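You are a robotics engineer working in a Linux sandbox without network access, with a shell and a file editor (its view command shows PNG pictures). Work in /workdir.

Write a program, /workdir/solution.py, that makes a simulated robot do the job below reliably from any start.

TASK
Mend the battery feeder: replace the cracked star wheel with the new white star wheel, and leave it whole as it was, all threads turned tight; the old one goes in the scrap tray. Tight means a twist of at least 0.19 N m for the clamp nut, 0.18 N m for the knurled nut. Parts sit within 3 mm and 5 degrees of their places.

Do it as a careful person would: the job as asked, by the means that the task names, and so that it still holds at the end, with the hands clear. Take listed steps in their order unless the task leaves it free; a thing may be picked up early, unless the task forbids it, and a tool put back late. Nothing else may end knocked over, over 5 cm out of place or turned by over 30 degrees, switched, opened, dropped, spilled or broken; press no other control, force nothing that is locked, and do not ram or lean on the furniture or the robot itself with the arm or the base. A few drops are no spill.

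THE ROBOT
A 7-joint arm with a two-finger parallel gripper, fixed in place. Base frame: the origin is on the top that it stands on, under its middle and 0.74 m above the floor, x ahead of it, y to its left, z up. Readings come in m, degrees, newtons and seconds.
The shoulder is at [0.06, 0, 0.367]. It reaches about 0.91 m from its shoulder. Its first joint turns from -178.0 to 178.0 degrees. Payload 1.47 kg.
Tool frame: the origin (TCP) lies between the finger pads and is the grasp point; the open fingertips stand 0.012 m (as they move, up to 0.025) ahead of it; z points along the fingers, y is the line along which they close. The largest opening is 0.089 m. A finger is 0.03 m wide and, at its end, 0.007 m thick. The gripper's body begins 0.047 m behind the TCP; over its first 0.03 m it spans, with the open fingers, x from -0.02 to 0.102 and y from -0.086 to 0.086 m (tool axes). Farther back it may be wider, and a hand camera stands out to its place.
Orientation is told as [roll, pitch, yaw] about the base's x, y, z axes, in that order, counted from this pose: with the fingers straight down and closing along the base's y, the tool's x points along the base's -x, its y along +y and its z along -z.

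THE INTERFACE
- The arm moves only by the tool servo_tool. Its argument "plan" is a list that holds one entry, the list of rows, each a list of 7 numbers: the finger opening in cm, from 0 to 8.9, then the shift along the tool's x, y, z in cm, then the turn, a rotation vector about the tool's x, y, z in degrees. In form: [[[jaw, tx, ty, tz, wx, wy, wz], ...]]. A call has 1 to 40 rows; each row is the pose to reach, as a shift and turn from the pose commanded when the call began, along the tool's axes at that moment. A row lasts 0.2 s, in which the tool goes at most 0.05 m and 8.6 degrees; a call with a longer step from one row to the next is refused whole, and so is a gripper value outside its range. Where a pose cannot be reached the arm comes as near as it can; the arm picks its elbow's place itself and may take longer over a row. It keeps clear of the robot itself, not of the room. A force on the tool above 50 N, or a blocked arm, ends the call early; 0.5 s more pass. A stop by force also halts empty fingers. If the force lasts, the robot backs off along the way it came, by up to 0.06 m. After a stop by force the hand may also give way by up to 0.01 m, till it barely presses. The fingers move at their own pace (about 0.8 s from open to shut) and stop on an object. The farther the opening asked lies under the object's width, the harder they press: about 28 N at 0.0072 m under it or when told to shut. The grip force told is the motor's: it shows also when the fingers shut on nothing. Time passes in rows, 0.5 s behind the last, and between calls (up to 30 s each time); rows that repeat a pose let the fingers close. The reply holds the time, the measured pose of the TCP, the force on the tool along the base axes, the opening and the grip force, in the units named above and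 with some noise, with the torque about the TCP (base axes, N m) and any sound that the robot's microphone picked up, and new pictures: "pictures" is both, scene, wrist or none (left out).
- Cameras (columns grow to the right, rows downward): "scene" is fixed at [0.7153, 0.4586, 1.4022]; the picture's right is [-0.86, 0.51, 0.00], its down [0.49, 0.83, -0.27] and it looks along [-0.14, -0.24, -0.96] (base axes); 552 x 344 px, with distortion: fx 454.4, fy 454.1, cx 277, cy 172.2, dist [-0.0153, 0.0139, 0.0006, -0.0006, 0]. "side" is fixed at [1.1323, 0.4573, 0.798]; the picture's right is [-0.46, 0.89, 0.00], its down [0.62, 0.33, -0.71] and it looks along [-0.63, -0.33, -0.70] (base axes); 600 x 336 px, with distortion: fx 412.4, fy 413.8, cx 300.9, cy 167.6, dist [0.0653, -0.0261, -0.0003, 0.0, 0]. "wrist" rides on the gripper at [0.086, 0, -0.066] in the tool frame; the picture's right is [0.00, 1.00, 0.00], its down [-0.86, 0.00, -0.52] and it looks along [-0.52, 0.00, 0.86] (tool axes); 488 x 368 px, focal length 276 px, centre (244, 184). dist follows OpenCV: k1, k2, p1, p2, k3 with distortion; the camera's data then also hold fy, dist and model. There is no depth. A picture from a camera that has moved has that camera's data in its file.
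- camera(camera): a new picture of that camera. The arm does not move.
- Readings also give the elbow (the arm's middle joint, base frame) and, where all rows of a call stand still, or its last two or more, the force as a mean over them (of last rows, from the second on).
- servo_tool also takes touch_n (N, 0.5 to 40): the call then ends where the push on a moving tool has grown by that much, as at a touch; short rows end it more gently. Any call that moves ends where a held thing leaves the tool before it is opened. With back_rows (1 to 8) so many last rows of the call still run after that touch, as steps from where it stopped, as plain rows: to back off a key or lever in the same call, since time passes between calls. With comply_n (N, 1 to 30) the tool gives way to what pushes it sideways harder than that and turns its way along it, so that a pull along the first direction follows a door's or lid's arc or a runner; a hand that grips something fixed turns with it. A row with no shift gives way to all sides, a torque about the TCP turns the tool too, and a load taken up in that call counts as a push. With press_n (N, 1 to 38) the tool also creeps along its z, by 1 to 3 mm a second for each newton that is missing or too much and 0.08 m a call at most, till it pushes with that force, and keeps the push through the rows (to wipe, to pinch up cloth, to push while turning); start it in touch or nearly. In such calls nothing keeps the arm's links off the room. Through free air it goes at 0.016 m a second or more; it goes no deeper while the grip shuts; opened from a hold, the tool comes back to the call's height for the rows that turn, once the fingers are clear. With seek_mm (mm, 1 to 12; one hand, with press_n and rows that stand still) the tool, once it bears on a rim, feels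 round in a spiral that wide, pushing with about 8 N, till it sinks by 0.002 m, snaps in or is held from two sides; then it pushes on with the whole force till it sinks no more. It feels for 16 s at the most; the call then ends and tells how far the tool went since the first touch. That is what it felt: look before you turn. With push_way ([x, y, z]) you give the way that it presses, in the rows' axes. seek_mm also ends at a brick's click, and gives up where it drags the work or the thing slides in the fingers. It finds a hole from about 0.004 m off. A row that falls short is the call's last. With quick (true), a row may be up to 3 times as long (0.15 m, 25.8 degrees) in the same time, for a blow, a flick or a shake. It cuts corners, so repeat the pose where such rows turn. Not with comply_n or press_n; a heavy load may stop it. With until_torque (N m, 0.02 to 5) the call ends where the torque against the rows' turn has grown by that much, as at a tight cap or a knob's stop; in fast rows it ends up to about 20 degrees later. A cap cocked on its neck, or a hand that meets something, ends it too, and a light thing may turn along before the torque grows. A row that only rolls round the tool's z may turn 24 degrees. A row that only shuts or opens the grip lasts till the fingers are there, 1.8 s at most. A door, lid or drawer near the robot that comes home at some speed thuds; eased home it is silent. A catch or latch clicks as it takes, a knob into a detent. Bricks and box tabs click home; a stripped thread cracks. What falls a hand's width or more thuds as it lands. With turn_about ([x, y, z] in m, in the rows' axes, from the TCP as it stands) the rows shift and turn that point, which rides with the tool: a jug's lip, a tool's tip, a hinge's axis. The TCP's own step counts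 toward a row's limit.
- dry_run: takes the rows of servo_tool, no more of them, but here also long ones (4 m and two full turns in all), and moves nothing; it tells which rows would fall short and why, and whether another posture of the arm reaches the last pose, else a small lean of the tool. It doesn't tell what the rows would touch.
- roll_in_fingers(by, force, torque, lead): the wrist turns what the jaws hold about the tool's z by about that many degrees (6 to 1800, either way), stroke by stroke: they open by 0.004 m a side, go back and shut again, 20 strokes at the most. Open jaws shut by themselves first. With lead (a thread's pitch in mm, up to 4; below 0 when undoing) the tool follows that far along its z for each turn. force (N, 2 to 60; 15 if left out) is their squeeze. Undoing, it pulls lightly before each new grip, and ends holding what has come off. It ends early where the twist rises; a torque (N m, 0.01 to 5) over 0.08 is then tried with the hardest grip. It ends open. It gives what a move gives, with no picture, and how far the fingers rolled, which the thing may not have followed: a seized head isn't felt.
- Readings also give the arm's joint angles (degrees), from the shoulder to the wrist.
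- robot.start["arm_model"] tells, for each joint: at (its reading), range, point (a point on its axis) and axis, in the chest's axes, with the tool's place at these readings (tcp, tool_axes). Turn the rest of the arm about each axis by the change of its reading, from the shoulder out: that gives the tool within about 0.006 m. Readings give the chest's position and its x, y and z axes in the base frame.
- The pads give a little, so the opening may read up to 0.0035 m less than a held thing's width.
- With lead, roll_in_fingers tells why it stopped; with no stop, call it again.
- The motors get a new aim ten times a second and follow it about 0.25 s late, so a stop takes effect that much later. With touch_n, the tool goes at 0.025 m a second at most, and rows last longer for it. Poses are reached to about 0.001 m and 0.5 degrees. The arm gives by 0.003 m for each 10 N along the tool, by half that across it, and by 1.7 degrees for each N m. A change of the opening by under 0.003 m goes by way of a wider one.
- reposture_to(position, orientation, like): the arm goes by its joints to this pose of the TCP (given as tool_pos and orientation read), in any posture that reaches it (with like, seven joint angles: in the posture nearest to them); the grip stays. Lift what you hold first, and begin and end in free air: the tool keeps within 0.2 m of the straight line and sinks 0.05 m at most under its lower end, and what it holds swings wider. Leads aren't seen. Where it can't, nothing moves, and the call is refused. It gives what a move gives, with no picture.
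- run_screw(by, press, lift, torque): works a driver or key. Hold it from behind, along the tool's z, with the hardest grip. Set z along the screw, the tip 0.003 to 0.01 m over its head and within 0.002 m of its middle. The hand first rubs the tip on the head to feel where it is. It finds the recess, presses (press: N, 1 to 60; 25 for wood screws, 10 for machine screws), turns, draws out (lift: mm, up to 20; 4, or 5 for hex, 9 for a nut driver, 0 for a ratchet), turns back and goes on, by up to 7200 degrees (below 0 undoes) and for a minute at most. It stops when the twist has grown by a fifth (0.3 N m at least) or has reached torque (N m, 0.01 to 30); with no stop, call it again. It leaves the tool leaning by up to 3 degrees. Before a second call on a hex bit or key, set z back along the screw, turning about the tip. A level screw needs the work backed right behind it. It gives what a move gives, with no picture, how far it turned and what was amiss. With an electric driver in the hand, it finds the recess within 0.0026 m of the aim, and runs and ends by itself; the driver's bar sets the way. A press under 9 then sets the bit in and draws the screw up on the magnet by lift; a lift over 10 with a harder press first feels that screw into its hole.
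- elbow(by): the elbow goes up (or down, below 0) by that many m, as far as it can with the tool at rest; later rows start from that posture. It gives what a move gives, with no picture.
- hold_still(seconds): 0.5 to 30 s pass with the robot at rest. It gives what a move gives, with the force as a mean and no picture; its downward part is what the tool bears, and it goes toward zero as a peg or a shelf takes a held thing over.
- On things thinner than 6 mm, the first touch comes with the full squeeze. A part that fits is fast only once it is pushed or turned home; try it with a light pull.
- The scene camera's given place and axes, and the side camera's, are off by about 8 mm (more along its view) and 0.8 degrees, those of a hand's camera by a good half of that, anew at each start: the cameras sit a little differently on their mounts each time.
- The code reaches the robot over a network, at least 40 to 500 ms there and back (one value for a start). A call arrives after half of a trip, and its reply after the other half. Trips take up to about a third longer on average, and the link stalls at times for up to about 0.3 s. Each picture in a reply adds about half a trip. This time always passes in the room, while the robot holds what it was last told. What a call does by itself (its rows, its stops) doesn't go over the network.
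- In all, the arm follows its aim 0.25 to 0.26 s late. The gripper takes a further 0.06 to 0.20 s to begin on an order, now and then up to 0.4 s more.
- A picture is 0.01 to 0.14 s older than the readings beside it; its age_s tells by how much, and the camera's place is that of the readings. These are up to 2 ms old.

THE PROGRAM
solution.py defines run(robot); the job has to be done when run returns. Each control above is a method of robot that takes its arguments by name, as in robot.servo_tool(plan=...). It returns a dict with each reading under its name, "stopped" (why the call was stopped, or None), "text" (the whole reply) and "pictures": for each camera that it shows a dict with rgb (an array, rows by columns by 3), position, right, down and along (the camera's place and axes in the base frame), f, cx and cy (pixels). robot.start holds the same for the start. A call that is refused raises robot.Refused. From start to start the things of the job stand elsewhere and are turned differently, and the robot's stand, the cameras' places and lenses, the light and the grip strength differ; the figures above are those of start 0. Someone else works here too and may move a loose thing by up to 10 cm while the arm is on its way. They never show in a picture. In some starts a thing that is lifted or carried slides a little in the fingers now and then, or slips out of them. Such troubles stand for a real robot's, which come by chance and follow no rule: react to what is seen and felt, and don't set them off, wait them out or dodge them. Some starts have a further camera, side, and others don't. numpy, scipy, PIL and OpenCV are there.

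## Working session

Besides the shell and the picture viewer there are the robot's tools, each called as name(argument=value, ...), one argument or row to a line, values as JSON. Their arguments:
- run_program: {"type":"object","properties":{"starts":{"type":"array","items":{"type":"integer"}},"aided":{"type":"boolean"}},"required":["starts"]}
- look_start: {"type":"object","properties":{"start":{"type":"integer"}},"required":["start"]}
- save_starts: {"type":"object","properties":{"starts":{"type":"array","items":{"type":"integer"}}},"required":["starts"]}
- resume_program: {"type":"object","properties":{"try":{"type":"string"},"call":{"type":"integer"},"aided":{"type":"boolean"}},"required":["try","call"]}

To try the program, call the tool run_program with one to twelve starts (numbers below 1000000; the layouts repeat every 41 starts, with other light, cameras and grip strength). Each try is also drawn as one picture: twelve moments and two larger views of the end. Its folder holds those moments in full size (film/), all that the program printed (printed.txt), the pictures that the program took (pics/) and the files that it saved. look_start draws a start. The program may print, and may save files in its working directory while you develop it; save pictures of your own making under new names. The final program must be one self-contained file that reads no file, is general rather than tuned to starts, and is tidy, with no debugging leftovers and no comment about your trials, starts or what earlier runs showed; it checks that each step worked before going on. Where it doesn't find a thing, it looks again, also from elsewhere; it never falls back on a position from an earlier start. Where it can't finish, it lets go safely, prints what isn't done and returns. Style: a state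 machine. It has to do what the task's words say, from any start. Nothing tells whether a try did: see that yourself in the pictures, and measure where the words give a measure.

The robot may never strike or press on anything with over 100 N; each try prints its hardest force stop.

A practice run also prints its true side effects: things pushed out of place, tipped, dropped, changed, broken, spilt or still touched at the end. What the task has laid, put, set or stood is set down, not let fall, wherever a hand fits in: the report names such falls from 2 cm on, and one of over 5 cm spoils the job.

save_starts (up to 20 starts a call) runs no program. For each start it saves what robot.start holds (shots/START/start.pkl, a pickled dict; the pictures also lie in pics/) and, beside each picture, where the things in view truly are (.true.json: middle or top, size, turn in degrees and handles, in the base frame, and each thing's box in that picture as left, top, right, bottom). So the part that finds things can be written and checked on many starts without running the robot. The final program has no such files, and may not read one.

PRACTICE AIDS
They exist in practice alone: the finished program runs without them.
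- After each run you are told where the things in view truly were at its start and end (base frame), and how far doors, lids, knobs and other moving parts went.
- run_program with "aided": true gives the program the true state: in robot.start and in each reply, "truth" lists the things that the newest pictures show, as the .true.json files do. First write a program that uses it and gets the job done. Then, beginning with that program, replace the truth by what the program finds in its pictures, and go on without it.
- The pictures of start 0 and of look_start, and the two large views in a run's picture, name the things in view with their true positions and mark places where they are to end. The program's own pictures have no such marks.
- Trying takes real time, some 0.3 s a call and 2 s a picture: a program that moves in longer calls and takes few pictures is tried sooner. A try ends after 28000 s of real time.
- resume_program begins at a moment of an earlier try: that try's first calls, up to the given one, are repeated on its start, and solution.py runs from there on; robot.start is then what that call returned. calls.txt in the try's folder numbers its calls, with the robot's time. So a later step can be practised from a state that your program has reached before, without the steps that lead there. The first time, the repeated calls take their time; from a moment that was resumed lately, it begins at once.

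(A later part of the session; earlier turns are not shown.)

```bash
cd /workdir; cat dev/build.sh; wc -l dev/src/*; cat dev/src/a_geometry.py dev/src/b_parts.py
```

```text
cd /workdir; cat dev/src/[a-g]_*.py dev/src/z_debug.py > solution.py; python3 -m pyflakes solution.py 2>/dev/null; python3 -c "import ast;ast.parse(open('solution.py').read())"
  158 dev/src/a_geometry.py
  146 dev/src/b_parts.py
  232 dev/src/c_vision.py
   92 dev/src/d_arm.py
  222 dev/src/e_bench.py
  525 dev/src/f_job.py
   20 dev/src/t_survey.py
   58 dev/src/z_debug.py
 1453 total
"""Mend the battery feeder: strip it, scrap the cracked star wheel, rebuild it with the white one.

The hand camera is calibrated on the feeder. Every part is measured by fitting its edges to a
picture, both before it is gripped and while it is held. A state machine drives the steps.
Lengths are in m and angles in degrees. A pose is a 4 x 4 matrix.
"""
from collections import Counter
from enum import Enum, auto
from itertools import product

import cv2
import numpy as np
from scipy.spatial.transform import Rotation

MM = 0.001
UP = np.array([0.0, 0.0, 1.0])


# ---------------------------------------------------------------- poses

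def pose(place=(0, 0, 0), turn=(0, 0, 0)):
    """The pose with this origin and this rotation vector."""
    result = np.eye(4)
    result[:3, :3] = Rotation.from_rotvec(turn, degrees=True).as_matrix()
    result[:3, 3] = place
    return result


def upright(x, y, z=0.0, yaw=0.0):
    return pose((x, y, z), (0, 0, yaw))


def inverse(frame):
    return np.linalg.inv(frame)


def apply(frame, points):
    return np.asarray(points, float) @ frame[:3, :3].T + frame[:3, 3]


def shifted(frame, by):
    """The pose moved along the base axes."""
    return pose(by) @ frame


def turn_of(frame):
    return Rotation.from_matrix(frame[:3, :3]).as_rotvec(degrees=True)


def bearing(vector):
    return float(np.degrees(np.arctan2(vector[1], vector[0])))


def yaw_of(frame):
    return bearing(frame[:3, 0])


def lean_of(frame):
    return float(np.degrees(np.arccos(np.clip(frame[2, 2], -1, 1))))


def wrap(angle, period=360.0):
    return (angle + period / 2) % period - period / 2


def gap(one, other):
    """Level distance between the origins of two poses."""
    return float(np.linalg.norm(one[:2, 3] - other[:2, 3]))


# ---------------------------------------------------------------- shapes

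def ring(radius, lobes=0, depth=0.0, count=72):
    """A round outline; with lobes, one that dips by depth between them."""
    angle = np.linspace(0, 2 * np.pi, count, endpoint=False)
    reach = radius - depth * (1 - np.cos(lobes * angle)) / 2
    return np.stack([reach * np.cos(angle), reach * np.sin(angle)], 1)


def box(length, width):
    return np.array([[1, -1], [1, 1], [-1, 1], [-1, -1]]) * [length / 2, width / 2]


def star(tip, corner, floor, half):
    """A wheel with eight straight pockets, the first one on the x axis."""
    sector = np.array([[corner, -half, 0], [floor, -half, 0], [floor, half, 0], [corner, half, 0],
                       [tip * np.cos(np.pi / 8), tip * np.sin(np.pi / 8), 0]])
    return np.vstack([apply(upright(0, 0, 0, 45 * k), sector)[:, :2] for k in range(8)])


class Solid:
    """An upright prism, or a hole of that shape. Sizes are given in mm."""
    CELL = 0.5 * MM

    def __init__(self, outline, foot, top, at=(0, 0), hole=False, step=2.0, traced=True):
        self.outline = (outline + at) * MM
        self.foot, self.top = foot * MM, top * MM
        self.hole, self.step, self.traced = hole, step, traced
        points, normals = [], []
        for start, end in zip(self.outline, np.roll(self.outline, -1, 0)):
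            length = np.linalg.norm(end - start)
            count = max(1, round(length / (step * MM)))
            along = (end - start) / length
            points += [start + along * length * (k + 0.5) / count for k in range(count)]
            normals += [[along[1], -along[0]]] * count
        self.points, self.normals = np.array(points), np.array(normals) * (-1 if hole else 1)
        self.corner = self.outline.min(0) - 6 * MM
        size = ((self.outline.max(0) - self.corner + 6 * MM) / self.CELL).astype(int)
        inside = np.zeros(size[::-1], np.uint8)
        corners = np.round((self.outline - self.corner) / self.CELL * 16).astype(np.int32)
        cv2.fillPoly(inside, [corners], 1, shift=4)
        self.depth = self.CELL * (cv2.distanceTransform(inside, cv2.DIST_L2, 5)
                                  - cv2.distanceTransform(1 - inside, cv2.DIST_L2, 5))

    def covers(self, xy, margin=0.0):
        cell = np.round((xy - self.corner) / self.CELL).astype(int)
        column = np.clip(cell[..., 0], 0, self.depth.shape[1] - 1)
        row = np.clip(cell[..., 1], 0, self.depth.shape[0] - 1)
        return self.depth[row, column] > -margin

    def hides(self, points, eye, margin):
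        """Which of the points lie behind this solid, as seen from the eye."""
        levels = np.linspace(self.foot, self.top, 2 + int((self.top - self.foot) / (3 * MM)))
        ray = eye - points
        share = (levels - points[:, 2:]) / (ray[:, 2:] + 1e-9)
        crossing = points[:, None, :2] + share[..., None] * ray[:, None, :2]
        ahead = (share > 0) & (share < 1) & (np.abs(levels - points[:, 2:]) > 1.5 * MM)
        return (self.covers(crossing, margin) & ahead).any(1)

    def edges(self, eye, focal):
        """Points, tangents and weights of the rims that show clearly from the eye."""
        near, far = (self.top, self.foot) if eye[2] > self.top else (self.foot, self.top)
        sight = eye - np.c_[self.points, np.full(len(self.points), near)]
        distance = np.linalg.norm(sight, axis=1)
        wall = (sight[:, :2] * self.normals).sum(1) * (self.top - self.foot) * focal / distance ** 2
        tangents = np.c_[-self.normals[:, 1], self.normals[:, 0], np.zeros(len(wall))]
        rims = [(near, wall < 0.5, 1.0), (near, wall > 3, 0.4), (far, wall > 3, 0.4)]
        if self.hole:
            rims = [(near, np.isfinite(wall), 0.4)]
        return np.vstack([np.c_[self.points, np.full(len(wall), z), tangents,
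                                np.full(len(wall), weight)][shown] for z, shown, weight in rims])


def mounted(solid, frame):
    """The solid, moved to a pose that is only shifted."""
    return Solid(solid.outline / MM, (solid.foot + frame[2, 3]) / MM, (solid.top + frame[2, 3]) / MM,
                 frame[:2, 3] / MM, step=solid.step, traced=solid.traced)


def hidden(points, eye, shape, frame, margin):
    """Which points of the base frame a shape at this pose hides from the eye."""
    local = inverse(frame)
    points, eye = apply(local, points), apply(local, eye)
    result = np.zeros(len(points), bool)
    for solid in shape:
        if not solid.hole:
            result |= solid.hides(points, eye, margin)
    return result


# ---------------------------------------------------------------- the feeder and its parts

class Thing:
    """A loose thing. Its frame lies at the middle of its foot.

    colour: bounds on its lightness, redness and blueness as against the table's;
    period: the turn after which it fits the same again (0 if it is round).
    """

    def __init__(self, name, shape, colour, period):
        self.name, self.shape, self.colour, self.period = name, shape, np.array(colour), period
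        self.radius = float(np.linalg.norm(shape[0].outline, axis=1).max())

    def yaws(self):
        """Enough turns to try when looking for its outline."""
        period = 45 if self.shape is WHEEL_SHAPE else self.period or 1
        return np.arange(0, period, np.clip(np.degrees(3 * MM / self.radius), 2.5, 6))


class Part(Thing):
    """A part of the feeder. Sizes are given in mm.

    seat: its place (x, z) on the feeder; span: its width between the fingers; tips: how far
    over its foot the fingertips go; pitch: the pitch of its thread, if it has one.
    """

    def __init__(self, name, shape, colour, period, seat, span, tips, pitch=0.0):
        super().__init__(name, shape, colour, period)
        self.span, self.tips, self.pitch = span * MM, tips * MM, pitch * MM
        self.seat = upright(seat[0] * MM, 0, seat[1] * MM)
        self.stud_top = (135 if seat[1] > 100 else 98) * MM
        self.opening = self.span + 14 * MM

    def grip(self, yaw, tilt=0.0):
        """The tool's pose in the part's frame when it holds the part."""
        sine, cosine = np.sin(np.radians(tilt)), np.cos(np.radians(tilt))
        z = self.tips + fingertip(self.span) * cosine + 15 * MM * sine
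        return upright(0, 0, 0, yaw) @ hand(10 * MM * sine, 0, z, 0, tilt)


FRAME = [Solid(box(249.4, 149.4), 0, 12.5, step=3), Solid(ring(17, count=24), 12, 20, traced=False),
         Solid(box(12, 12), 20, 98, traced=False)]
FRAME += [Solid(ring(4.6, count=16), 12.5, 17.4, (x, y)) for x in (-112, 112) for y in (-62, 62)]
FRAME += [Solid(ring(radius, count=16), foot, top, (x, 0), traced=False)
          for x in (-102, 102) for radius, foot, top in ((9, 12, 115), (3, 115, 135))]

WHEEL_SHAPE = [Solid(star(64.9, 62.35, 48, 13.8), 0.3, 7.5), Solid(ring(17.6, count=48), 7.5, 22),
               Solid(box(12.6, 12.6), 0, 22, hole=True, step=1)]
NUT_SHAPE = [Solid(ring(13.95, 18, 0.63, 108), 8, 18.3), Solid(ring(7, count=24), 0, 8, traced=False)]
KNOB_SHAPE = [Solid(ring(18.6, 6, 3.7), 9.2, 21.3), Solid(ring(8, count=24), 0, 9, traced=False)]
DISC_SHAPE = [Solid(ring(21), 0.8, 9.6), Solid(ring(4.8, count=16), 0, 9.8, hole=True)]
SPACER_SHAPE = [Solid(ring(18.8), 1.2, 15.6), Solid(ring(9, count=24), 0, 15.6, hole=True)]
BAR_SHAPE = [Solid(box(235.8, 48), 0.3, 9.5, step=3)]
BAR_SHAPE += [Solid(ring(3.4, count=16), 0, 9.8, (x, 0), hole=True) for x in (-102, 102)]

TRAY_SHAPE = [Solid(box(199, 179), 0, 35, hole=True, step=3), Solid(box(200, 180), 0, 4, traced=False)]
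TRAY_SHAPE += [Solid(box(*size), 0, 35, at, traced=False) for side in (-1, 1)
               for size, at in (((200, 3), (0, side * 88.5)), ((3, 180), (side * 98.5, 0)))]

TAN = [(-0.9, 0.7), (-0.1, 0.2), (-0.6, -0.08)]
PALE = [(0.0, 2.0), (-0.25, 0.0), (0.03, 0.4)]
AZURE = [(-2.0, 1.0), (-2.0, -0.25), (0.35, 2.0)]
GOLD = [(-1.5, 1.0), (-0.15, 0.5), (-3.0, -0.35)]
BLACK = [(-4.0, -0.3), (-0.35, 0.1), (-0.1, 0.5)]
STEEL = [(-0.9, 2.0), (-0.35, 0.02), (-0.08, 0.5)]
RED = [(-2.5, 0.3), (0.35, 2.5), (-0.3, 0.6)]

TRAY = Thing("scrap tray", TRAY_SHAPE, RED, 180)
CRACKED = Part("cracked star wheel", WHEEL_SHAPE, TAN, 90, (0, 20), 36, 10)
WHITE = Part("white star wheel", WHEEL_SHAPE, PALE, 90, (0, 20), 36, 10)
SPACER = Part("spacer", SPACER_SHAPE, BLACK, 0, (0, 42), 38, 3)
BLUE = Part("blue star wheel", WHEEL_SHAPE, AZURE, 90, (0, 58), 36, 10)
DISC = Part("clamp disc", DISC_SHAPE, GOLD, 0, (0, 80), 42, 1.8)
KNOB = Part("clamp nut", KNOB_SHAPE, BLACK, 60, (0, 90.5), 36, 5, pitch=1.25)
BAR = Part("guard bar", BAR_SHAPE, GOLD, 180, (0, 115), 48, 1.2)
LEFT_NUT = Part("left knurled nut", NUT_SHAPE, STEEL, 20, (-102, 125), 28, 3.5, pitch=1.0)
RIGHT_NUT = Part("right knurled nut", NUT_SHAPE, STEEL, 20, (102, 125), 28, 3.5, pitch=1.0)

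TAKE_OFF = [RIGHT_NUT, LEFT_NUT, BAR, KNOB, DISC, BLUE, SPACER, CRACKED]
PUT_ON = [WHITE, SPACER, BLUE, DISC, KNOB, BAR, LEFT_NUT, RIGHT_NUT]
WHOLE_FEEDER = FRAME + [mounted(solid, part.seat) for part in TAKE_OFF for solid in part.shape
                        if not solid.hole and part in (BAR, BLUE, CRACKED)]
WHOLE_FEEDER += [Solid(ring(21, count=24), 42, 113, traced=False)]
WHOLE_FEEDER += [Solid(ring(14, count=24), 125, 144, (x, 0), traced=False) for x in (-102, 102)]


# ---------------------------------------------------------------- the robot's build

SHOULDER = np.array([0.06, 0.0, 0.367])
DOWN = np.diag([-1.0, 1.0, -1.0, 1.0])
WIDEST = 0.089
STAND = [Solid(box(300, 370), 0, 110, (0, 38), traced=False), Solid(ring(75), 0, 450, (60, 0), traced=False),
         Solid(ring(45), 0, 1000, (-90, 170), traced=False)]


def fingertip(width):
    """How far the fingertips stand ahead of the TCP at this opening."""
    return float(np.sqrt(0.055 ** 2 - (0.035465 - (0.0889 - width) / 2) ** 2) - 0.030039)


def finger_sections(width, side):
    """Corners of a finger's blade and of its links, in the tool's frame."""
    profiles = [[(0, 0), (8, 0), (16, 42), (0, 42)], [(0, 42), (24, 40), (55, 62), (5, 62)]]
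    return [np.array([[x * MM, side * (width / 2 + out * MM), fingertip(width) - back * MM]
                      for x in (-15, 15) for out, back in profile]) for profile in profiles]


def hand_points(width):
    """Points on the underside of the fingers, the gripper's body, the camera and the wrist."""
    tip, half = fingertip(width) / MM, width / 2 / MM
    fingers = [(x, side * (half + out), tip - back) for x in (-15, -5, 5, 15) for side in (-1, 1)
               for out, back in ((1, 0), (8, 0), (13, 20), (24, 38), (34, 50), (44, 62))]
    body = [(x, y, -47) for x in range(-20, 41, 10) for y in range(-60, 61, 10)]
    camera = [(x, y, -47) for x in range(42, 103, 10) for y in range(-24, 25, 12)]
    wrist = [(x, y, -z) for z in (100, 150, 200) for x, y in ring(60, count=24)]
    return np.array(fingers + body + camera + wrist) * MM


def hand(x, y, z, yaw, tilt=0.0):
    """The tool pointing down, its camera opposite to yaw; tilt raises the camera's side."""
    return upright(x, y, z, yaw) @ DOWN @ pose(turn=(0, tilt, 0))


def hand_yaw(tool):
    return bearing(tool[:3, 1]) - 90


def azimuth(place):
    return bearing(np.asarray(place)[:2] - SHOULDER[:2])


def wrist_angle(tool):
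    """About what the last joint reads with the tool at this pose."""
    return wrap(azimuth(tool[:3, 3]) - hand_yaw(tool) - 180)


def hand_at(x, y, z, wrist, tilt=0.0):
    return hand(x, y, z, azimuth((x, y)) - 180 - wrist, tilt)


def stretch(tool):
    """The distance from the shoulder to the wrist with the tool at this pose."""
    flange = tool[:3, 3] - 0.2468 * tool[:3, 2] - SHOULDER
    return float(np.hypot(np.linalg.norm(flange[:2]) - 0.076, flange[2]))
```

```bash
cd /workdir; cat dev/src/c_vision.py dev/src/d_arm.py
```

```text
# ---------------------------------------------------------------- pictures

class View:
    """A picture with its camera. A hand camera's view knows the tool's pose and the opening."""

    def __init__(self, picture, tool=None, width=None):
        self.rgb = np.asarray(picture["rgb"], np.float32)
        self.smooth = cv2.GaussianBlur(self.rgb, (0, 0), 0.6)
        axes = np.array([picture["right"], picture["down"], picture["along"]]).T
        self.given = pose(picture["position"], Rotation.from_matrix(axes).as_rotvec(degrees=True))
        self.focal = np.array([picture["f"], picture.get("fy", picture["f"])])
        self.centre = np.array([picture["cx"], picture["cy"]]) - 0.5
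        self.distortion = picture.get("dist")
        self.tool, self.width = tool, width
        self.set_mount(np.eye(4), 18)

    def set_mount(self, mount, margin=3):
        """Correct the camera's pose, and mask the fingers with a margin in pixels."""
        self.camera = self.given @ mount
        self.clear = np.zeros(self.rgb.shape[:2], np.uint8)
        self.clear[3:-3, 3:-3] = 1
        if self.tool is None:
            return
        for side in (-1, 1):
            for section in finger_sections(self.width, side):
                pixels = self.project(apply(self.tool, section))
                hull = cv2.convexHull(np.round(pixels).astype(np.int32))
                cv2.fillPoly(self.clear, [hull], 0)
                cv2.polylines(self.clear, [hull], True, 0, 2 * margin)

    @property
    def eye(self):
        return self.camera[:3, 3]

    def project(self, points, camera=None):
        local = apply(inverse(self.camera if camera is None else camera), points)
        flat = np.clip(local[..., :2] / np.maximum(local[..., 2:], 1e-4), -3, 3)
        if self.distortion is not None:
            k1, k2, p1, p2, k3 = self.distortion
            x, y = flat[..., 0], flat[..., 1]
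            r2 = np.minimum(x * x + y * y, 1.0)
            gain = 1 + r2 * (k1 + r2 * (k2 + r2 * k3))
            flat = np.stack([x * gain + 2 * p1 * x * y + p2 * (r2 + 2 * x * x),
                             y * gain + p1 * (r2 + 2 * y * y) + 2 * p2 * x * y], -1)
        return flat * self.focal + self.centre

    def sample(self, pixels, image=None):
        grid = np.asarray(pixels, np.float32)
        grid = grid[:, None] if grid.ndim == 2 else grid
        values = cv2.remap(self.smooth if image is None else image, grid, None, cv2.INTER_LINEAR)
        return values[:, 0] if np.ndim(pixels) == 2 else values

    def shows(self, pixels):
        return self.sample(pixels, self.clear) > 0

    def flatten(self, grid, z):
        """The colours at a grid of level places, and which of them the picture shows."""
        pixels = self.project(np.dstack([grid, np.full(grid.shape[:2], z)]))
        return self.sample(pixels), self.shows(pixels)


class Trace:
    """The visible edges of a shape in one view, each paired with the picture's nearest edge."""

    def __init__(self, view, shape, frame, others, reach):
        eye = apply(inverse(frame), view.eye)
        rims = np.vstack([solid.edges(eye, view.focal[0]) for solid in shape if solid.traced])
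        points = apply(frame, rims[:, :3])
        shown = view.shows(view.project(points)) & ~hidden(points, view.eye, shape, frame, -0.8 * MM)
        for other, place in others:
            shown &= ~hidden(points, view.eye, other, place, 1.5 * MM)
        self.view, self.points, self.weight = view, rims[shown, :3], rims[shown, 6]
        self.seen = float(shown.mean())
        self.normal = self.target = np.zeros((0, 2))
        self.strength = np.zeros(0)
        if shown.any():
            self.match(frame, rims[shown, 3:6], reach)

    def match(self, frame, tangents, reach):
        pixels = self.view.project(apply(frame, self.points))
        along = self.view.project(apply(frame, self.points + 0.1 * MM * tangents)) - pixels
        along /= np.linalg.norm(along, axis=1, keepdims=True) + 1e-9
        self.normal = np.stack([along[:, 1], -along[:, 0]], 1)
        offsets = np.arange(-reach - 1, reach + 1.01, 0.5)
        line = pixels[:, None] + offsets[:, None] * self.normal[:, None]
        profile = sum(self.view.sample(line + k * along[:, None]) for k in (-1, 0, 1)) / 3
        slope = np.linalg.norm(profile[:, 2:] - profile[:, :-2], axis=2)
        slope /= np.linalg.norm(profile[:, 1:-1], axis=2) + 60
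        before, here, after = slope[:, :-2], slope[:, 1:-1], slope[:, 2:]
        offsets = offsets[2:-2]
        peaks = np.where((here >= before) & (here > after), here, 0)
        best = (np.sqrt(peaks) * np.exp(-0.5 * (offsets / reach) ** 2)).argmax(1)
        pick = np.arange(len(best)), best
        bend = np.maximum(2 * here[pick] - before[pick] - after[pick], 1e-6)
        offset = offsets[best] + np.clip(0.25 * (after[pick] - before[pick]) / bend, -0.5, 0.5)
        self.target = pixels + offset[:, None] * self.normal
        self.strength = peaks[pick] ** 2 / (peaks[pick] ** 2 + 0.035 ** 2)

    def misses(self, frame, camera=None):
        pixels = self.view.project(apply(frame, self.points), camera)
        return ((pixels - self.target) * self.normal).sum(1)

    def support(self, frame):
        """The share of the visible outline that lies on an edge in the picture."""
        if len(self.points) < 12:
            return 0.0
        near = np.exp(-0.5 * (self.misses(frame) / 0.9) ** 2)
        return float(np.average(near * self.strength, weights=self.weight))


def solve(misses, weights, start, spread, scale):
    """Robust least squares; spread tells how far each unknown is expected to be from zero."""
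    values, spread = np.array(start, float), np.asarray(spread, float)
    steps = np.diag(spread) * 1e-3
    base = misses(values)
    slopes = np.stack([misses(values + step) - base for step in steps], 1) * 1e3
    change = np.zeros(len(values))
    for _ in range(6):
        weight = weights / (1 + ((base + slopes @ change) / scale) ** 2) ** 2
        normal = slopes.T @ (slopes * weight[:, None]) + np.eye(len(values))
        change = -np.linalg.solve(normal, slopes.T @ (weight * base) + values / spread)
    return values + change * spread


def fit(views, shape, place_of, spread, others=(), reaches=(4, 3, 2, 1.5, 1.5)):
    """Fit a shape whose pose is place_of(unknowns). Returns the pose and its support."""
    values = np.zeros(len(spread))
    for reach in reaches:
        traces = [Trace(view, shape, place_of(values), others, reach) for view in views]
        weights = np.concatenate([trace.weight * trace.strength for trace in traces])
        values = solve(lambda v: np.concatenate([trace.misses(place_of(v)) for trace in traces]),
                       weights, values, spread, 0.6 * reach)
    frame = place_of(values)
    return frame, max(trace.support(frame) for trace in traces)


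def level_grid(centre, radius, cell):
    steps = np.arange(-round(radius / cell), round(radius / cell) + 1) * cell
    return np.dstack(np.meshgrid(centre[0] + steps, centre[1] + steps))


def scan(view, solid, z, centre, radius, yaws, count, coloured):
    """The upright poses, with foot at z, where the solid's top best matches the picture.

    Edges along its rim count, and so does its colour, which coloured tells for each pixel.
    """
    size = np.linalg.norm(solid.points, axis=1).max()
    cell = max(1.5 * MM, size / 36)
    half = int(size / cell) + 2
    grid = level_grid(centre, radius + half * cell, cell)
    colours, shown = view.flatten(grid, z + solid.top)
    colours = cv2.GaussianBlur(colours, (0, 0), 0.8)
    by_x, by_y = (cv2.Sobel(colours, -1, *order, scale=1 / 8) for order in ((1, 0), (0, 1)))
    xx, yy, xy = (by_x * by_x).sum(2), (by_y * by_y).sum(2), (by_x * by_y).sum(2)
    shown = cv2.erode(shown.astype(np.uint8), np.ones((5, 5), np.uint8))
    gain = shown / (xx + yy + (0.025 * (np.linalg.norm(colours, axis=2) + 60)) ** 2)
    fields = np.dstack([(xx - yy) * gain, 2 * xy * gain, shown * (coloured(colours) - 0.5)]).astype(np.float32)
    scores = []
    for yaw in yaws:
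        rim = solid.points @ upright(0, 0, 0, yaw)[:2, :2].T / cell
        double = 2 * (np.arctan2(solid.normals[:, 1], solid.normals[:, 0]) + np.radians(yaw))
        kernel = np.zeros((2 * half + 1, 2 * half + 1, 3), np.float32)
        for layer, scale, weights in ((0, 1, np.cos(double)), (1, 1, np.sin(double)), (2, 0.75, 1.0)):
            columns, rows = np.round(scale * rim).astype(int).T + half
            np.add.at(kernel, (rows, columns, layer), weights / len(rim))
        scores.append(cv2.matchTemplate(fields, kernel, cv2.TM_CCORR))
    best, turns = np.max(scores, 0), np.argmax(scores, 0)
    found = []
    while len(found) < count and best.max() > 0.2:
        row, column = np.unravel_index(best.argmax(), best.shape)
        found.append(upright(*grid[row + half, column + half], z, yaws[turns[row, column]]))
        cv2.circle(best, (int(column), int(row)), 3, -1, -1)
    return found


def tint(colours):
    """Lightness, redness and blueness, on a scale where the light's own colour only adds."""
    red, green, blue = np.moveaxis(np.log(colours + 6), -1, 0)
    return np.stack([green, red - green, blue - green], -1)


def yellow(colours):
    red, green, blue = np.moveaxis(colours, -1, 0)
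    return (green - blue > 0.45 * green + 8) & (green > 0.6 * red) & (red > green)


def yellow_bar(view):
    """The rough pose of the feeder under the biggest yellow bar in a view, or None."""
    cell = 4 * MM
    grid = level_grid(SHOULDER, 0.9, cell)
    colours, shown = view.flatten(grid, BAR.seat[2, 3] + BAR_SHAPE[0].top)
    count, labels, stats, _ = cv2.connectedComponentsWithStats((yellow(colours) & shown).astype(np.uint8))
    if count < 2:
        return None
    places = grid[labels == 1 + stats[1:, cv2.CC_STAT_AREA].argmax()]
    middle = places.mean(0)
    axes = np.linalg.svd(places - middle, full_matrices=False)[2]
    length, width = np.ptp((places - middle) @ axes.T, axis=0)
    if not (0.17 < length < 0.28 and 0.03 < width < 0.09):
        return None
    return upright(*middle, 0, bearing(axes[0]))


def sight_feeder(view, rough, radius):
    """The whole feeder's edges in a view that may be off by the radius, or None."""
    starts = [rough]
    if radius:
        yaws = yaw_of(rough) + np.arange(-6, 7, 1.5)
        bars = scan(view, BAR_SHAPE[0], BAR.seat[2, 3], rough[:2, 3], radius, yaws, 4, yellow)
        starts = [bar @ inverse(BAR.seat) for bar in bars]
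    for start in starts:
        frame, support = fit([view], WHOLE_FEEDER, lambda v: start @ pose(v[:3], v[3:]),
                             [0.01] * 3 + [2] * 3, reaches=(8, 6, 4, 3, 2, 1.5))
        if support > 0.68:
            return Trace(view, WHOLE_FEEDER, frame, (), 1.5)
    return None


def calibrate(sightings, feeder):
    """The camera's mount and the feeder's pose that agree with the edges matched in all views."""
    def misses(values):
        mount, place = pose(values[:3], values[3:6]), feeder @ upright(*values[6:8], 0, values[8])
        return np.concatenate([trace.misses(place, trace.view.given @ mount) for trace in sightings])

    weights = np.concatenate([trace.weight * trace.strength for trace in sightings])
    values = np.zeros(9)
    for scale in (100, 20, 4, 1.5):
        values = solve(misses, weights, values, [0.01] * 3 + [1] * 3 + [0.05, 0.05, 10], scale)
    return (pose(values[:3], values[3:6]), feeder @ upright(*values[6:8], 0, values[8]),
            float(np.median(np.abs(misses(values)))))


# ---------------------------------------------------------------- the arm

class Trouble(Exception):
    """A step did not work out."""


class Arm:
    """Moves the tool. Every move starts from the measured pose, so errors do not add up."""

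    def __init__(self, robot):
        self.robot, self.reading = robot, robot.start
        self.jaw = WIDEST
        self.mount = None

    @property
    def tool(self):
        turn = Rotation.from_euler("xyz", self.reading["orientation"], degrees=True)
        return pose(self.reading["tool_pos"], turn.as_rotvec(degrees=True)) @ DOWN

    @property
    def width(self):
        return self.reading["width"]

    @property
    def stopped(self):
        return self.reading["stopped"]

    def send(self, steps, **options):
        """Run rows of shift (m) and turn along the tool's axes."""
        rows = [[100 * self.jaw, *(100 * np.asarray(step[:3])), *step[3:]] for step in steps]
        self.reading = self.robot.servo_tool(plan=[np.array(rows, float).tolist()], **options)

    def follow(self, path, **options):
        while path:
            back = inverse(self.tool)
            steps = [np.r_[(back @ goal)[:3, 3], turn_of(back @ goal)] for goal in path[:18]]
            path = path[18:]
            self.send(steps + steps[-1:], **options)
            if self.stopped:
                return

    def move(self, goal, step=0.04, **options):
        """Go straight to a nearby pose, by rows of this length."""
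        start = self.tool
        change = inverse(start) @ goal
        shift, turn = change[:3, 3], turn_of(change)
        count = int(max(np.linalg.norm(shift) / step, np.linalg.norm(turn) / 8)) + 1
        self.follow([start @ pose(shift * k / count, turn * k / count) for k in range(1, count + 1)],
                    **options)

    def route(self, goal):
        """A path that swings round the robot and keeps the last joint inside its range."""
        def describe(tool):
            lean = turn_of(inverse(hand(0, 0, 0, hand_yaw(tool))) @ tool)
            return np.r_[np.linalg.norm(tool[:2, 3] - SHOULDER[:2]), azimuth(tool[:3, 3]), tool[2, 3],
                         wrist_angle(tool), lean]

        def build(reach, swing, z, wrist, *lean):
            x, y = SHOULDER[:2] + reach * np.array([np.cos(np.radians(swing)), np.sin(np.radians(swing))])
            return hand_at(x, y, z, wrist) @ pose(turn=lean)

        start, end = describe(self.tool), describe(goal)
        joint = self.reading["joint angles"][6]
        start[3] = joint + wrap(start[3] - joint)
        change = end - start
        length = np.linalg.norm([change[0], np.radians(change[1]) * max(start[0], end[0]), change[2]])
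        turn = np.linalg.norm([change[1] - change[3], *change[4:]])
        count = int(max(length / 0.045, turn / 8.2, abs(change[3]) / 14)) + 1
        return [build(*(start + change * k / count)) for k in range(1, count + 1)]

    def roll(self, angle, advance=0.0, wait=0, rate=23.5, **options):
        """Turn about the tool's axis while advancing along it, after some rows at rest."""
        count = int(abs(angle) / rate) + 1
        self.send([np.zeros(6)] * wait + [np.array([0, 0, advance, 0, 0, angle]) * k / count
                                          for k in range(1, count + 1)], **options)

    def rest(self, rows=2, **options):
        self.send([np.zeros(6)] * rows, **options)

    def set_jaw(self, opening):
        self.jaw = opening
        self.rest(1)

    def look(self):
        """A picture from the hand camera, with the arm at rest."""
        self.rest(pictures="wrist")
        view = View(self.reading["pictures"]["wrist"], self.tool, self.width)
        if self.mount is not None:
            view.set_mount(self.mount)
        return view
```

```bash
cd /workdir; cat dev/src/e_bench.py
```

```text
# ---------------------------------------------------------------- the workbench

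class Bench:
    """The table's surface, the feeder's pose and the place of every thing that is not held.

    Maps lie in the feeder's frame, turned so that +y is the back, where the leaflet leans.
    """
    CELL = 3 * MM
    HALF = 200
    LEAFLET_SLOPE, LEAFLET_TOP = 2.0, 0.275

    def __init__(self, feeder, views):
        self.feeder = feeder
        self.local = level_grid((0, 0), self.HALF * self.CELL, self.CELL)
        beyond = (np.abs(self.local) - (0.125, 0.075)).max(2)
        beside = (beyond > 0.015) & (beyond < 0.06)
        self.table = np.zeros(beyond.shape, bool)
        tints = []
        for view in views:
            colours, shown = view.flatten(self.to_base(self.local), 0.0)
            seen = tint(cv2.GaussianBlur(colours, (0, 0), 0.9))
            tints.append(np.median(seen[beside & shown], 0))
            self.table |= shown & (np.abs(seen - tints[-1]) < (0.45, 0.05, 0.07)).all(2)
        self.table_tint = np.median(tints, 0)
        self.table = self.opened(self.table, 3)
        if np.percentile(self.local[self.table][:, 1], (2, 98)).sum() < 0:
            self.feeder, self.table = feeder @ upright(0, 0, 0, 180), self.table[::-1, ::-1].copy()
        self.places = {part: self.feeder @ part.seat for part in TAKE_OFF}
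        self.fitted = set(TAKE_OFF)
        self.spots = {}
        self.fixtures = np.zeros(self.table.shape, np.float32)

    def map_fixtures(self):
        """Take what stands unexplained behind the feeder for the leaflet, and add the stand."""
        known = self.relief(self.things()) > 0
        self.table |= self.grown(known, 0.009) > 0
        behind = self.opened(~self.table & (self.local[..., 1] > 0.1), 11)
        _, labels, stats, _ = cv2.connectedComponentsWithStats(behind.astype(np.uint8))
        behind &= stats[labels, cv2.CC_STAT_AREA] * self.CELL ** 2 > 0.025
        depth = np.zeros(self.table.shape, np.float32)
        for row in range(1, len(depth)):
            depth[row] = (depth[row - 1] + self.CELL) * behind[row]
        leaflet = cv2.dilate(depth, np.ones((1, 15), np.uint8)) * self.LEAFLET_SLOPE
        self.fixtures = np.maximum(np.minimum(leaflet, self.LEAFLET_TOP), self.relief([(STAND, np.eye(4))]))

    @staticmethod
    def opened(mask, cells):
        return cv2.morphologyEx(mask.astype(np.uint8), cv2.MORPH_OPEN, np.ones((cells, cells), np.uint8)) > 0

    def grown(self, image, by):
        size = 2 * round(by / self.CELL) + 1
        return cv2.dilate(image.astype(np.float32), cv2.getStructuringElement(cv2.MORPH_ELLIPSE, (size, size)))

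    def to_base(self, places):
        return places @ self.feeder[:2, :2].T + self.feeder[:2, 3]

    def cells(self, points):
        """Column and row of points of the base frame."""
        local = (points[..., :2] - self.feeder[:2, 3]) @ self.feeder[:2, :2]
        return np.clip(np.round(local / self.CELL).astype(np.int32) + self.HALF, 0, 2 * self.HALF)

    def read(self, image, points):
        cells = self.cells(points)
        return image[cells[..., 1], cells[..., 0]]

    def things(self, without=None):
        """Shape and pose of the feeder's frame and of every thing at rest."""
        return [(FRAME, self.feeder)] + [(thing.shape, place) for thing, place in self.places.items()
                                         if thing is not without]

    def relief(self, things):
        heights = np.zeros(self.table.shape, np.float32)
        rims = [apply(place, [(*corner, z) for z in (solid.foot, solid.top) for corner in solid.outline])
                for shape, place in things for solid in shape if not solid.hole]
        for rim in sorted(rims, key=lambda points: points[:, 2].max()):
            cv2.fillPoly(heights, [cv2.convexHull(self.cells(rim))], float(rim[:, 2].max()))
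        return heights

    def heights(self, without=None):
        return np.maximum(self.fixtures, self.relief(self.things(without)))

    # ------------------------------------------------------------ seeing

    def coloured(self, thing, colours):
        seen = tint(colours) - self.table_tint
        return ((seen > thing.colour[:, 0]) & (seen < thing.colour[:, 1])).all(-1)

    def has_colour(self, view, thing, place):
        solid = thing.shape[0]
        pixels = view.project(apply(place, np.c_[0.75 * solid.points, np.full(len(solid.points), solid.top)]))
        shown = view.shows(pixels)
        return shown.mean() > 0.3 and self.coloured(thing, view.sample(pixels[shown])).mean() > 0.5

    def spot(self, view, thing, centre, radius, z=0.0):
        """The pose of a thing that stands upright at this height near the centre, or None."""
        others = self.things(thing)
        taken = [place for other, place in self.places.items()
                 if other is not thing and other is not TRAY and abs(place[2, 3] - z) < 5 * MM]
        best, least = None, 0.5
        for start in scan(view, thing.shape[0], z, centre, radius, thing.yaws(), 6,
                          lambda colours: self.coloured(thing, colours)):
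            if any(gap(start, place) < 0.012 for place in taken) or not self.has_colour(view, thing, start):
                continue
            place, support = fit([view], thing.shape, lambda v: start @ upright(v[0], v[1], 0, v[2]),
                                 (0.003, 0.003, 6), others)
            if support > least:
                best, least = place, support
            if least > 0.75:
                break
        if best is None or thing.shape is not WHEEL_SHAPE:
            return best
        return max((best, best @ upright(0, 0, 0, 45)),
                   key=lambda place: Trace(view, WHEEL_SHAPE[2:], place, (), 2).support(place))

    def seated(self, view, part):
        """The part's pose if the view shows it on its seat, else None."""
        seat, others = self.feeder @ part.seat, self.things(part)
        starts = [seat @ upright(0, 0, 0, yaw) for yaw in (part.yaws()[::2] if part.pitch else [0])]
        place, support = max((fit([view], part.shape, lambda v: start @ upright(*v),
                                  (0.4 * MM, 0.4 * MM, 2 * MM, 4), others) for start in starts),
                             key=lambda result: result[1])
        there = support > 0.45 and np.linalg.norm(place[:3, 3] - seat[:3, 3]) < 2.2 * MM
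        return place if there else None

    def held(self, view, part, in_hand):
        """The part's pose in the tool's frame as the view shows it, or None."""
        pad = fingertip(part.span) - 5 * MM

        def measure(guess, spread):
            def place_of(v):
                return view.tool @ pose(v[:3] + (0, 0, pad), (v[3], v[4], 0)) @ pose((0, 0, -pad)) \
                    @ guess @ upright(0, 0, 0, v[5])
            place, support = fit([view], part.shape, place_of, spread)
            return inverse(view.tool) @ place, support

        loose = (3 * MM, 0.7 * MM, 3 * MM, 0.7, 6, 6)
        spins = part.yaws()[::2] if part.pitch else [0]
        best, support = max((measure(in_hand @ upright(0, 0, 0, spin), loose) for spin in spins),
                            key=lambda result: result[1])
        steady, firm = measure(in_hand @ upright(0, 0, 0, yaw_of(inverse(in_hand) @ best)),
                               (1.5 * MM, 0.5 * MM, 0.2 * MM, 0.2, 0.3, 3))
        if firm > max(0.5, support - 0.04):
            return steady
        if support < 0.65:
            for x, z, tilt in product((0, -5 * MM, 5 * MM), (0, 4 * MM, 8 * MM), (0, -12, 12, -25, 25)):
                guess = pose((x, 0, z + pad), (0, tilt, 0)) @ pose((0, 0, -pad)) @ in_hand
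                best, support = max((best, support), measure(guess, loose), key=lambda result: result[1])
                if support > 0.75:
                    break
        return best if support > 0.55 else None

    def note(self, thing, place):
        """Record a thing's place, with the turn nearest to the one that it had."""
        if thing in self.places and thing.period:
            turn = yaw_of(self.places[thing]) - yaw_of(place)
            place = place @ upright(0, 0, 0, thing.period * round(turn / thing.period))
        self.places[thing] = place

    def feeder_in(self, view, held=()):
        """The feeder's pose as this view shows it, which takes out the arm's own error there."""
        others = self.things()[1:] + list(held)
        return fit([view], FRAME, lambda v: self.feeder @ upright(v[0], v[1], 0, v[2]),
                   (0.15 * MM, 0.15 * MM, 0.05), others, (2, 1.5))[0]

    # ------------------------------------------------------------ planning

    def effort(self, tool, width, maps):
        """How awkward a pose of the tool is; infinite if it cannot be taken."""
        wrist = abs(wrist_angle(tool))
        if wrist > 160 or stretch(tool) > 0.632 or gap(tool, pose(SHOULDER)) < 0.2:
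            return np.inf
        points = apply(tool, hand_points(width))
        close, wide = (np.min(points[:, 2] - self.read(heights, points)) for heights in maps)
        if close < -1 * MM:
            return np.inf
        return (wrist / 160) ** 4 + 2.0 * (wide < -1 * MM) + 20 * max(0.0, stretch(tool) - 0.6)

    def maps(self, without=None):
        """Height maps with a narrow and with a wide berth."""
        heights = self.heights(without)
        return self.grown(heights, 0.003), self.grown(heights, 0.009)

    def headroom(self, path, points):
        """The lowest height of the TCP at which points that ride with it clear all on this path."""
        heights = np.maximum(self.grown(self.heights(), 0.018), 0.04)
        riders = [apply(tool, points) - tool[2, 3] * UP for tool in path]
        return max(float(np.max(self.read(heights, rider) - rider[:, 2])) for rider in riders) + 0.018

    def block(self, place, radius):
        """Keep clear of a place where something unknown was felt."""
        self.table &= np.linalg.norm(self.to_base(self.local) - place[:2, 3], axis=2) > min(radius, 0.07)

    def choose_spot(self, part):
        """Reserve a free place on the table, near the part's seat, where the hand has room."""
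        self.spots.pop(part, None)
        things = self.things(part) + [(other.shape, spot) for other, spot in self.spots.items()]
        heights = np.maximum(self.fixtures, self.relief(things))
        free = (self.table & (heights == 0)).astype(np.uint8)
        room = cv2.distanceTransform(free, cv2.DIST_L2, 5) * self.CELL
        places = self.to_base(self.local[::3, ::3].reshape(-1, 2))
        home = (self.feeder @ part.seat)[:2, 3]
        options = []
        for yaw in yaw_of(self.feeder) + (np.arange(0, 180, 30) if part is BAR else np.zeros(1)):
            if part is BAR:
                spine = np.outer(np.linspace(-0.1, 0.1, 9), upright(0, 0, 0, yaw)[:2, 0])
                spare = self.read(room, places[:, None] + spine).min(1) - 0.024
            else:
                spare = self.read(room, places) - part.radius
            cost = np.linalg.norm(places - home, axis=1) + 6 * np.maximum(0, 0.035 - spare)
            reach = np.linalg.norm(places - SHOULDER[:2], axis=1)
            usable = np.flatnonzero((spare > 0.012) & (reach > 0.25) & (reach < 0.68))
            options += [(cost[k], *places[k], yaw) for k in usable]
        maps = self.grown(heights, 0.009), self.grown(heights, 0.021)
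        for _, x, y, yaw in sorted(options)[:400]:
            spot = upright(x, y, 0, yaw)
            turns = (0, 180) if part is BAR else range(0, 360, 45)
            if sum(self.effort(spot @ part.grip(turn), part.opening, maps) < 3 for turn in turns) > len(turns) // 4:
                self.spots[part] = spot
                return spot
        raise Trouble(f"there is no room to put the {part.name} down")
```

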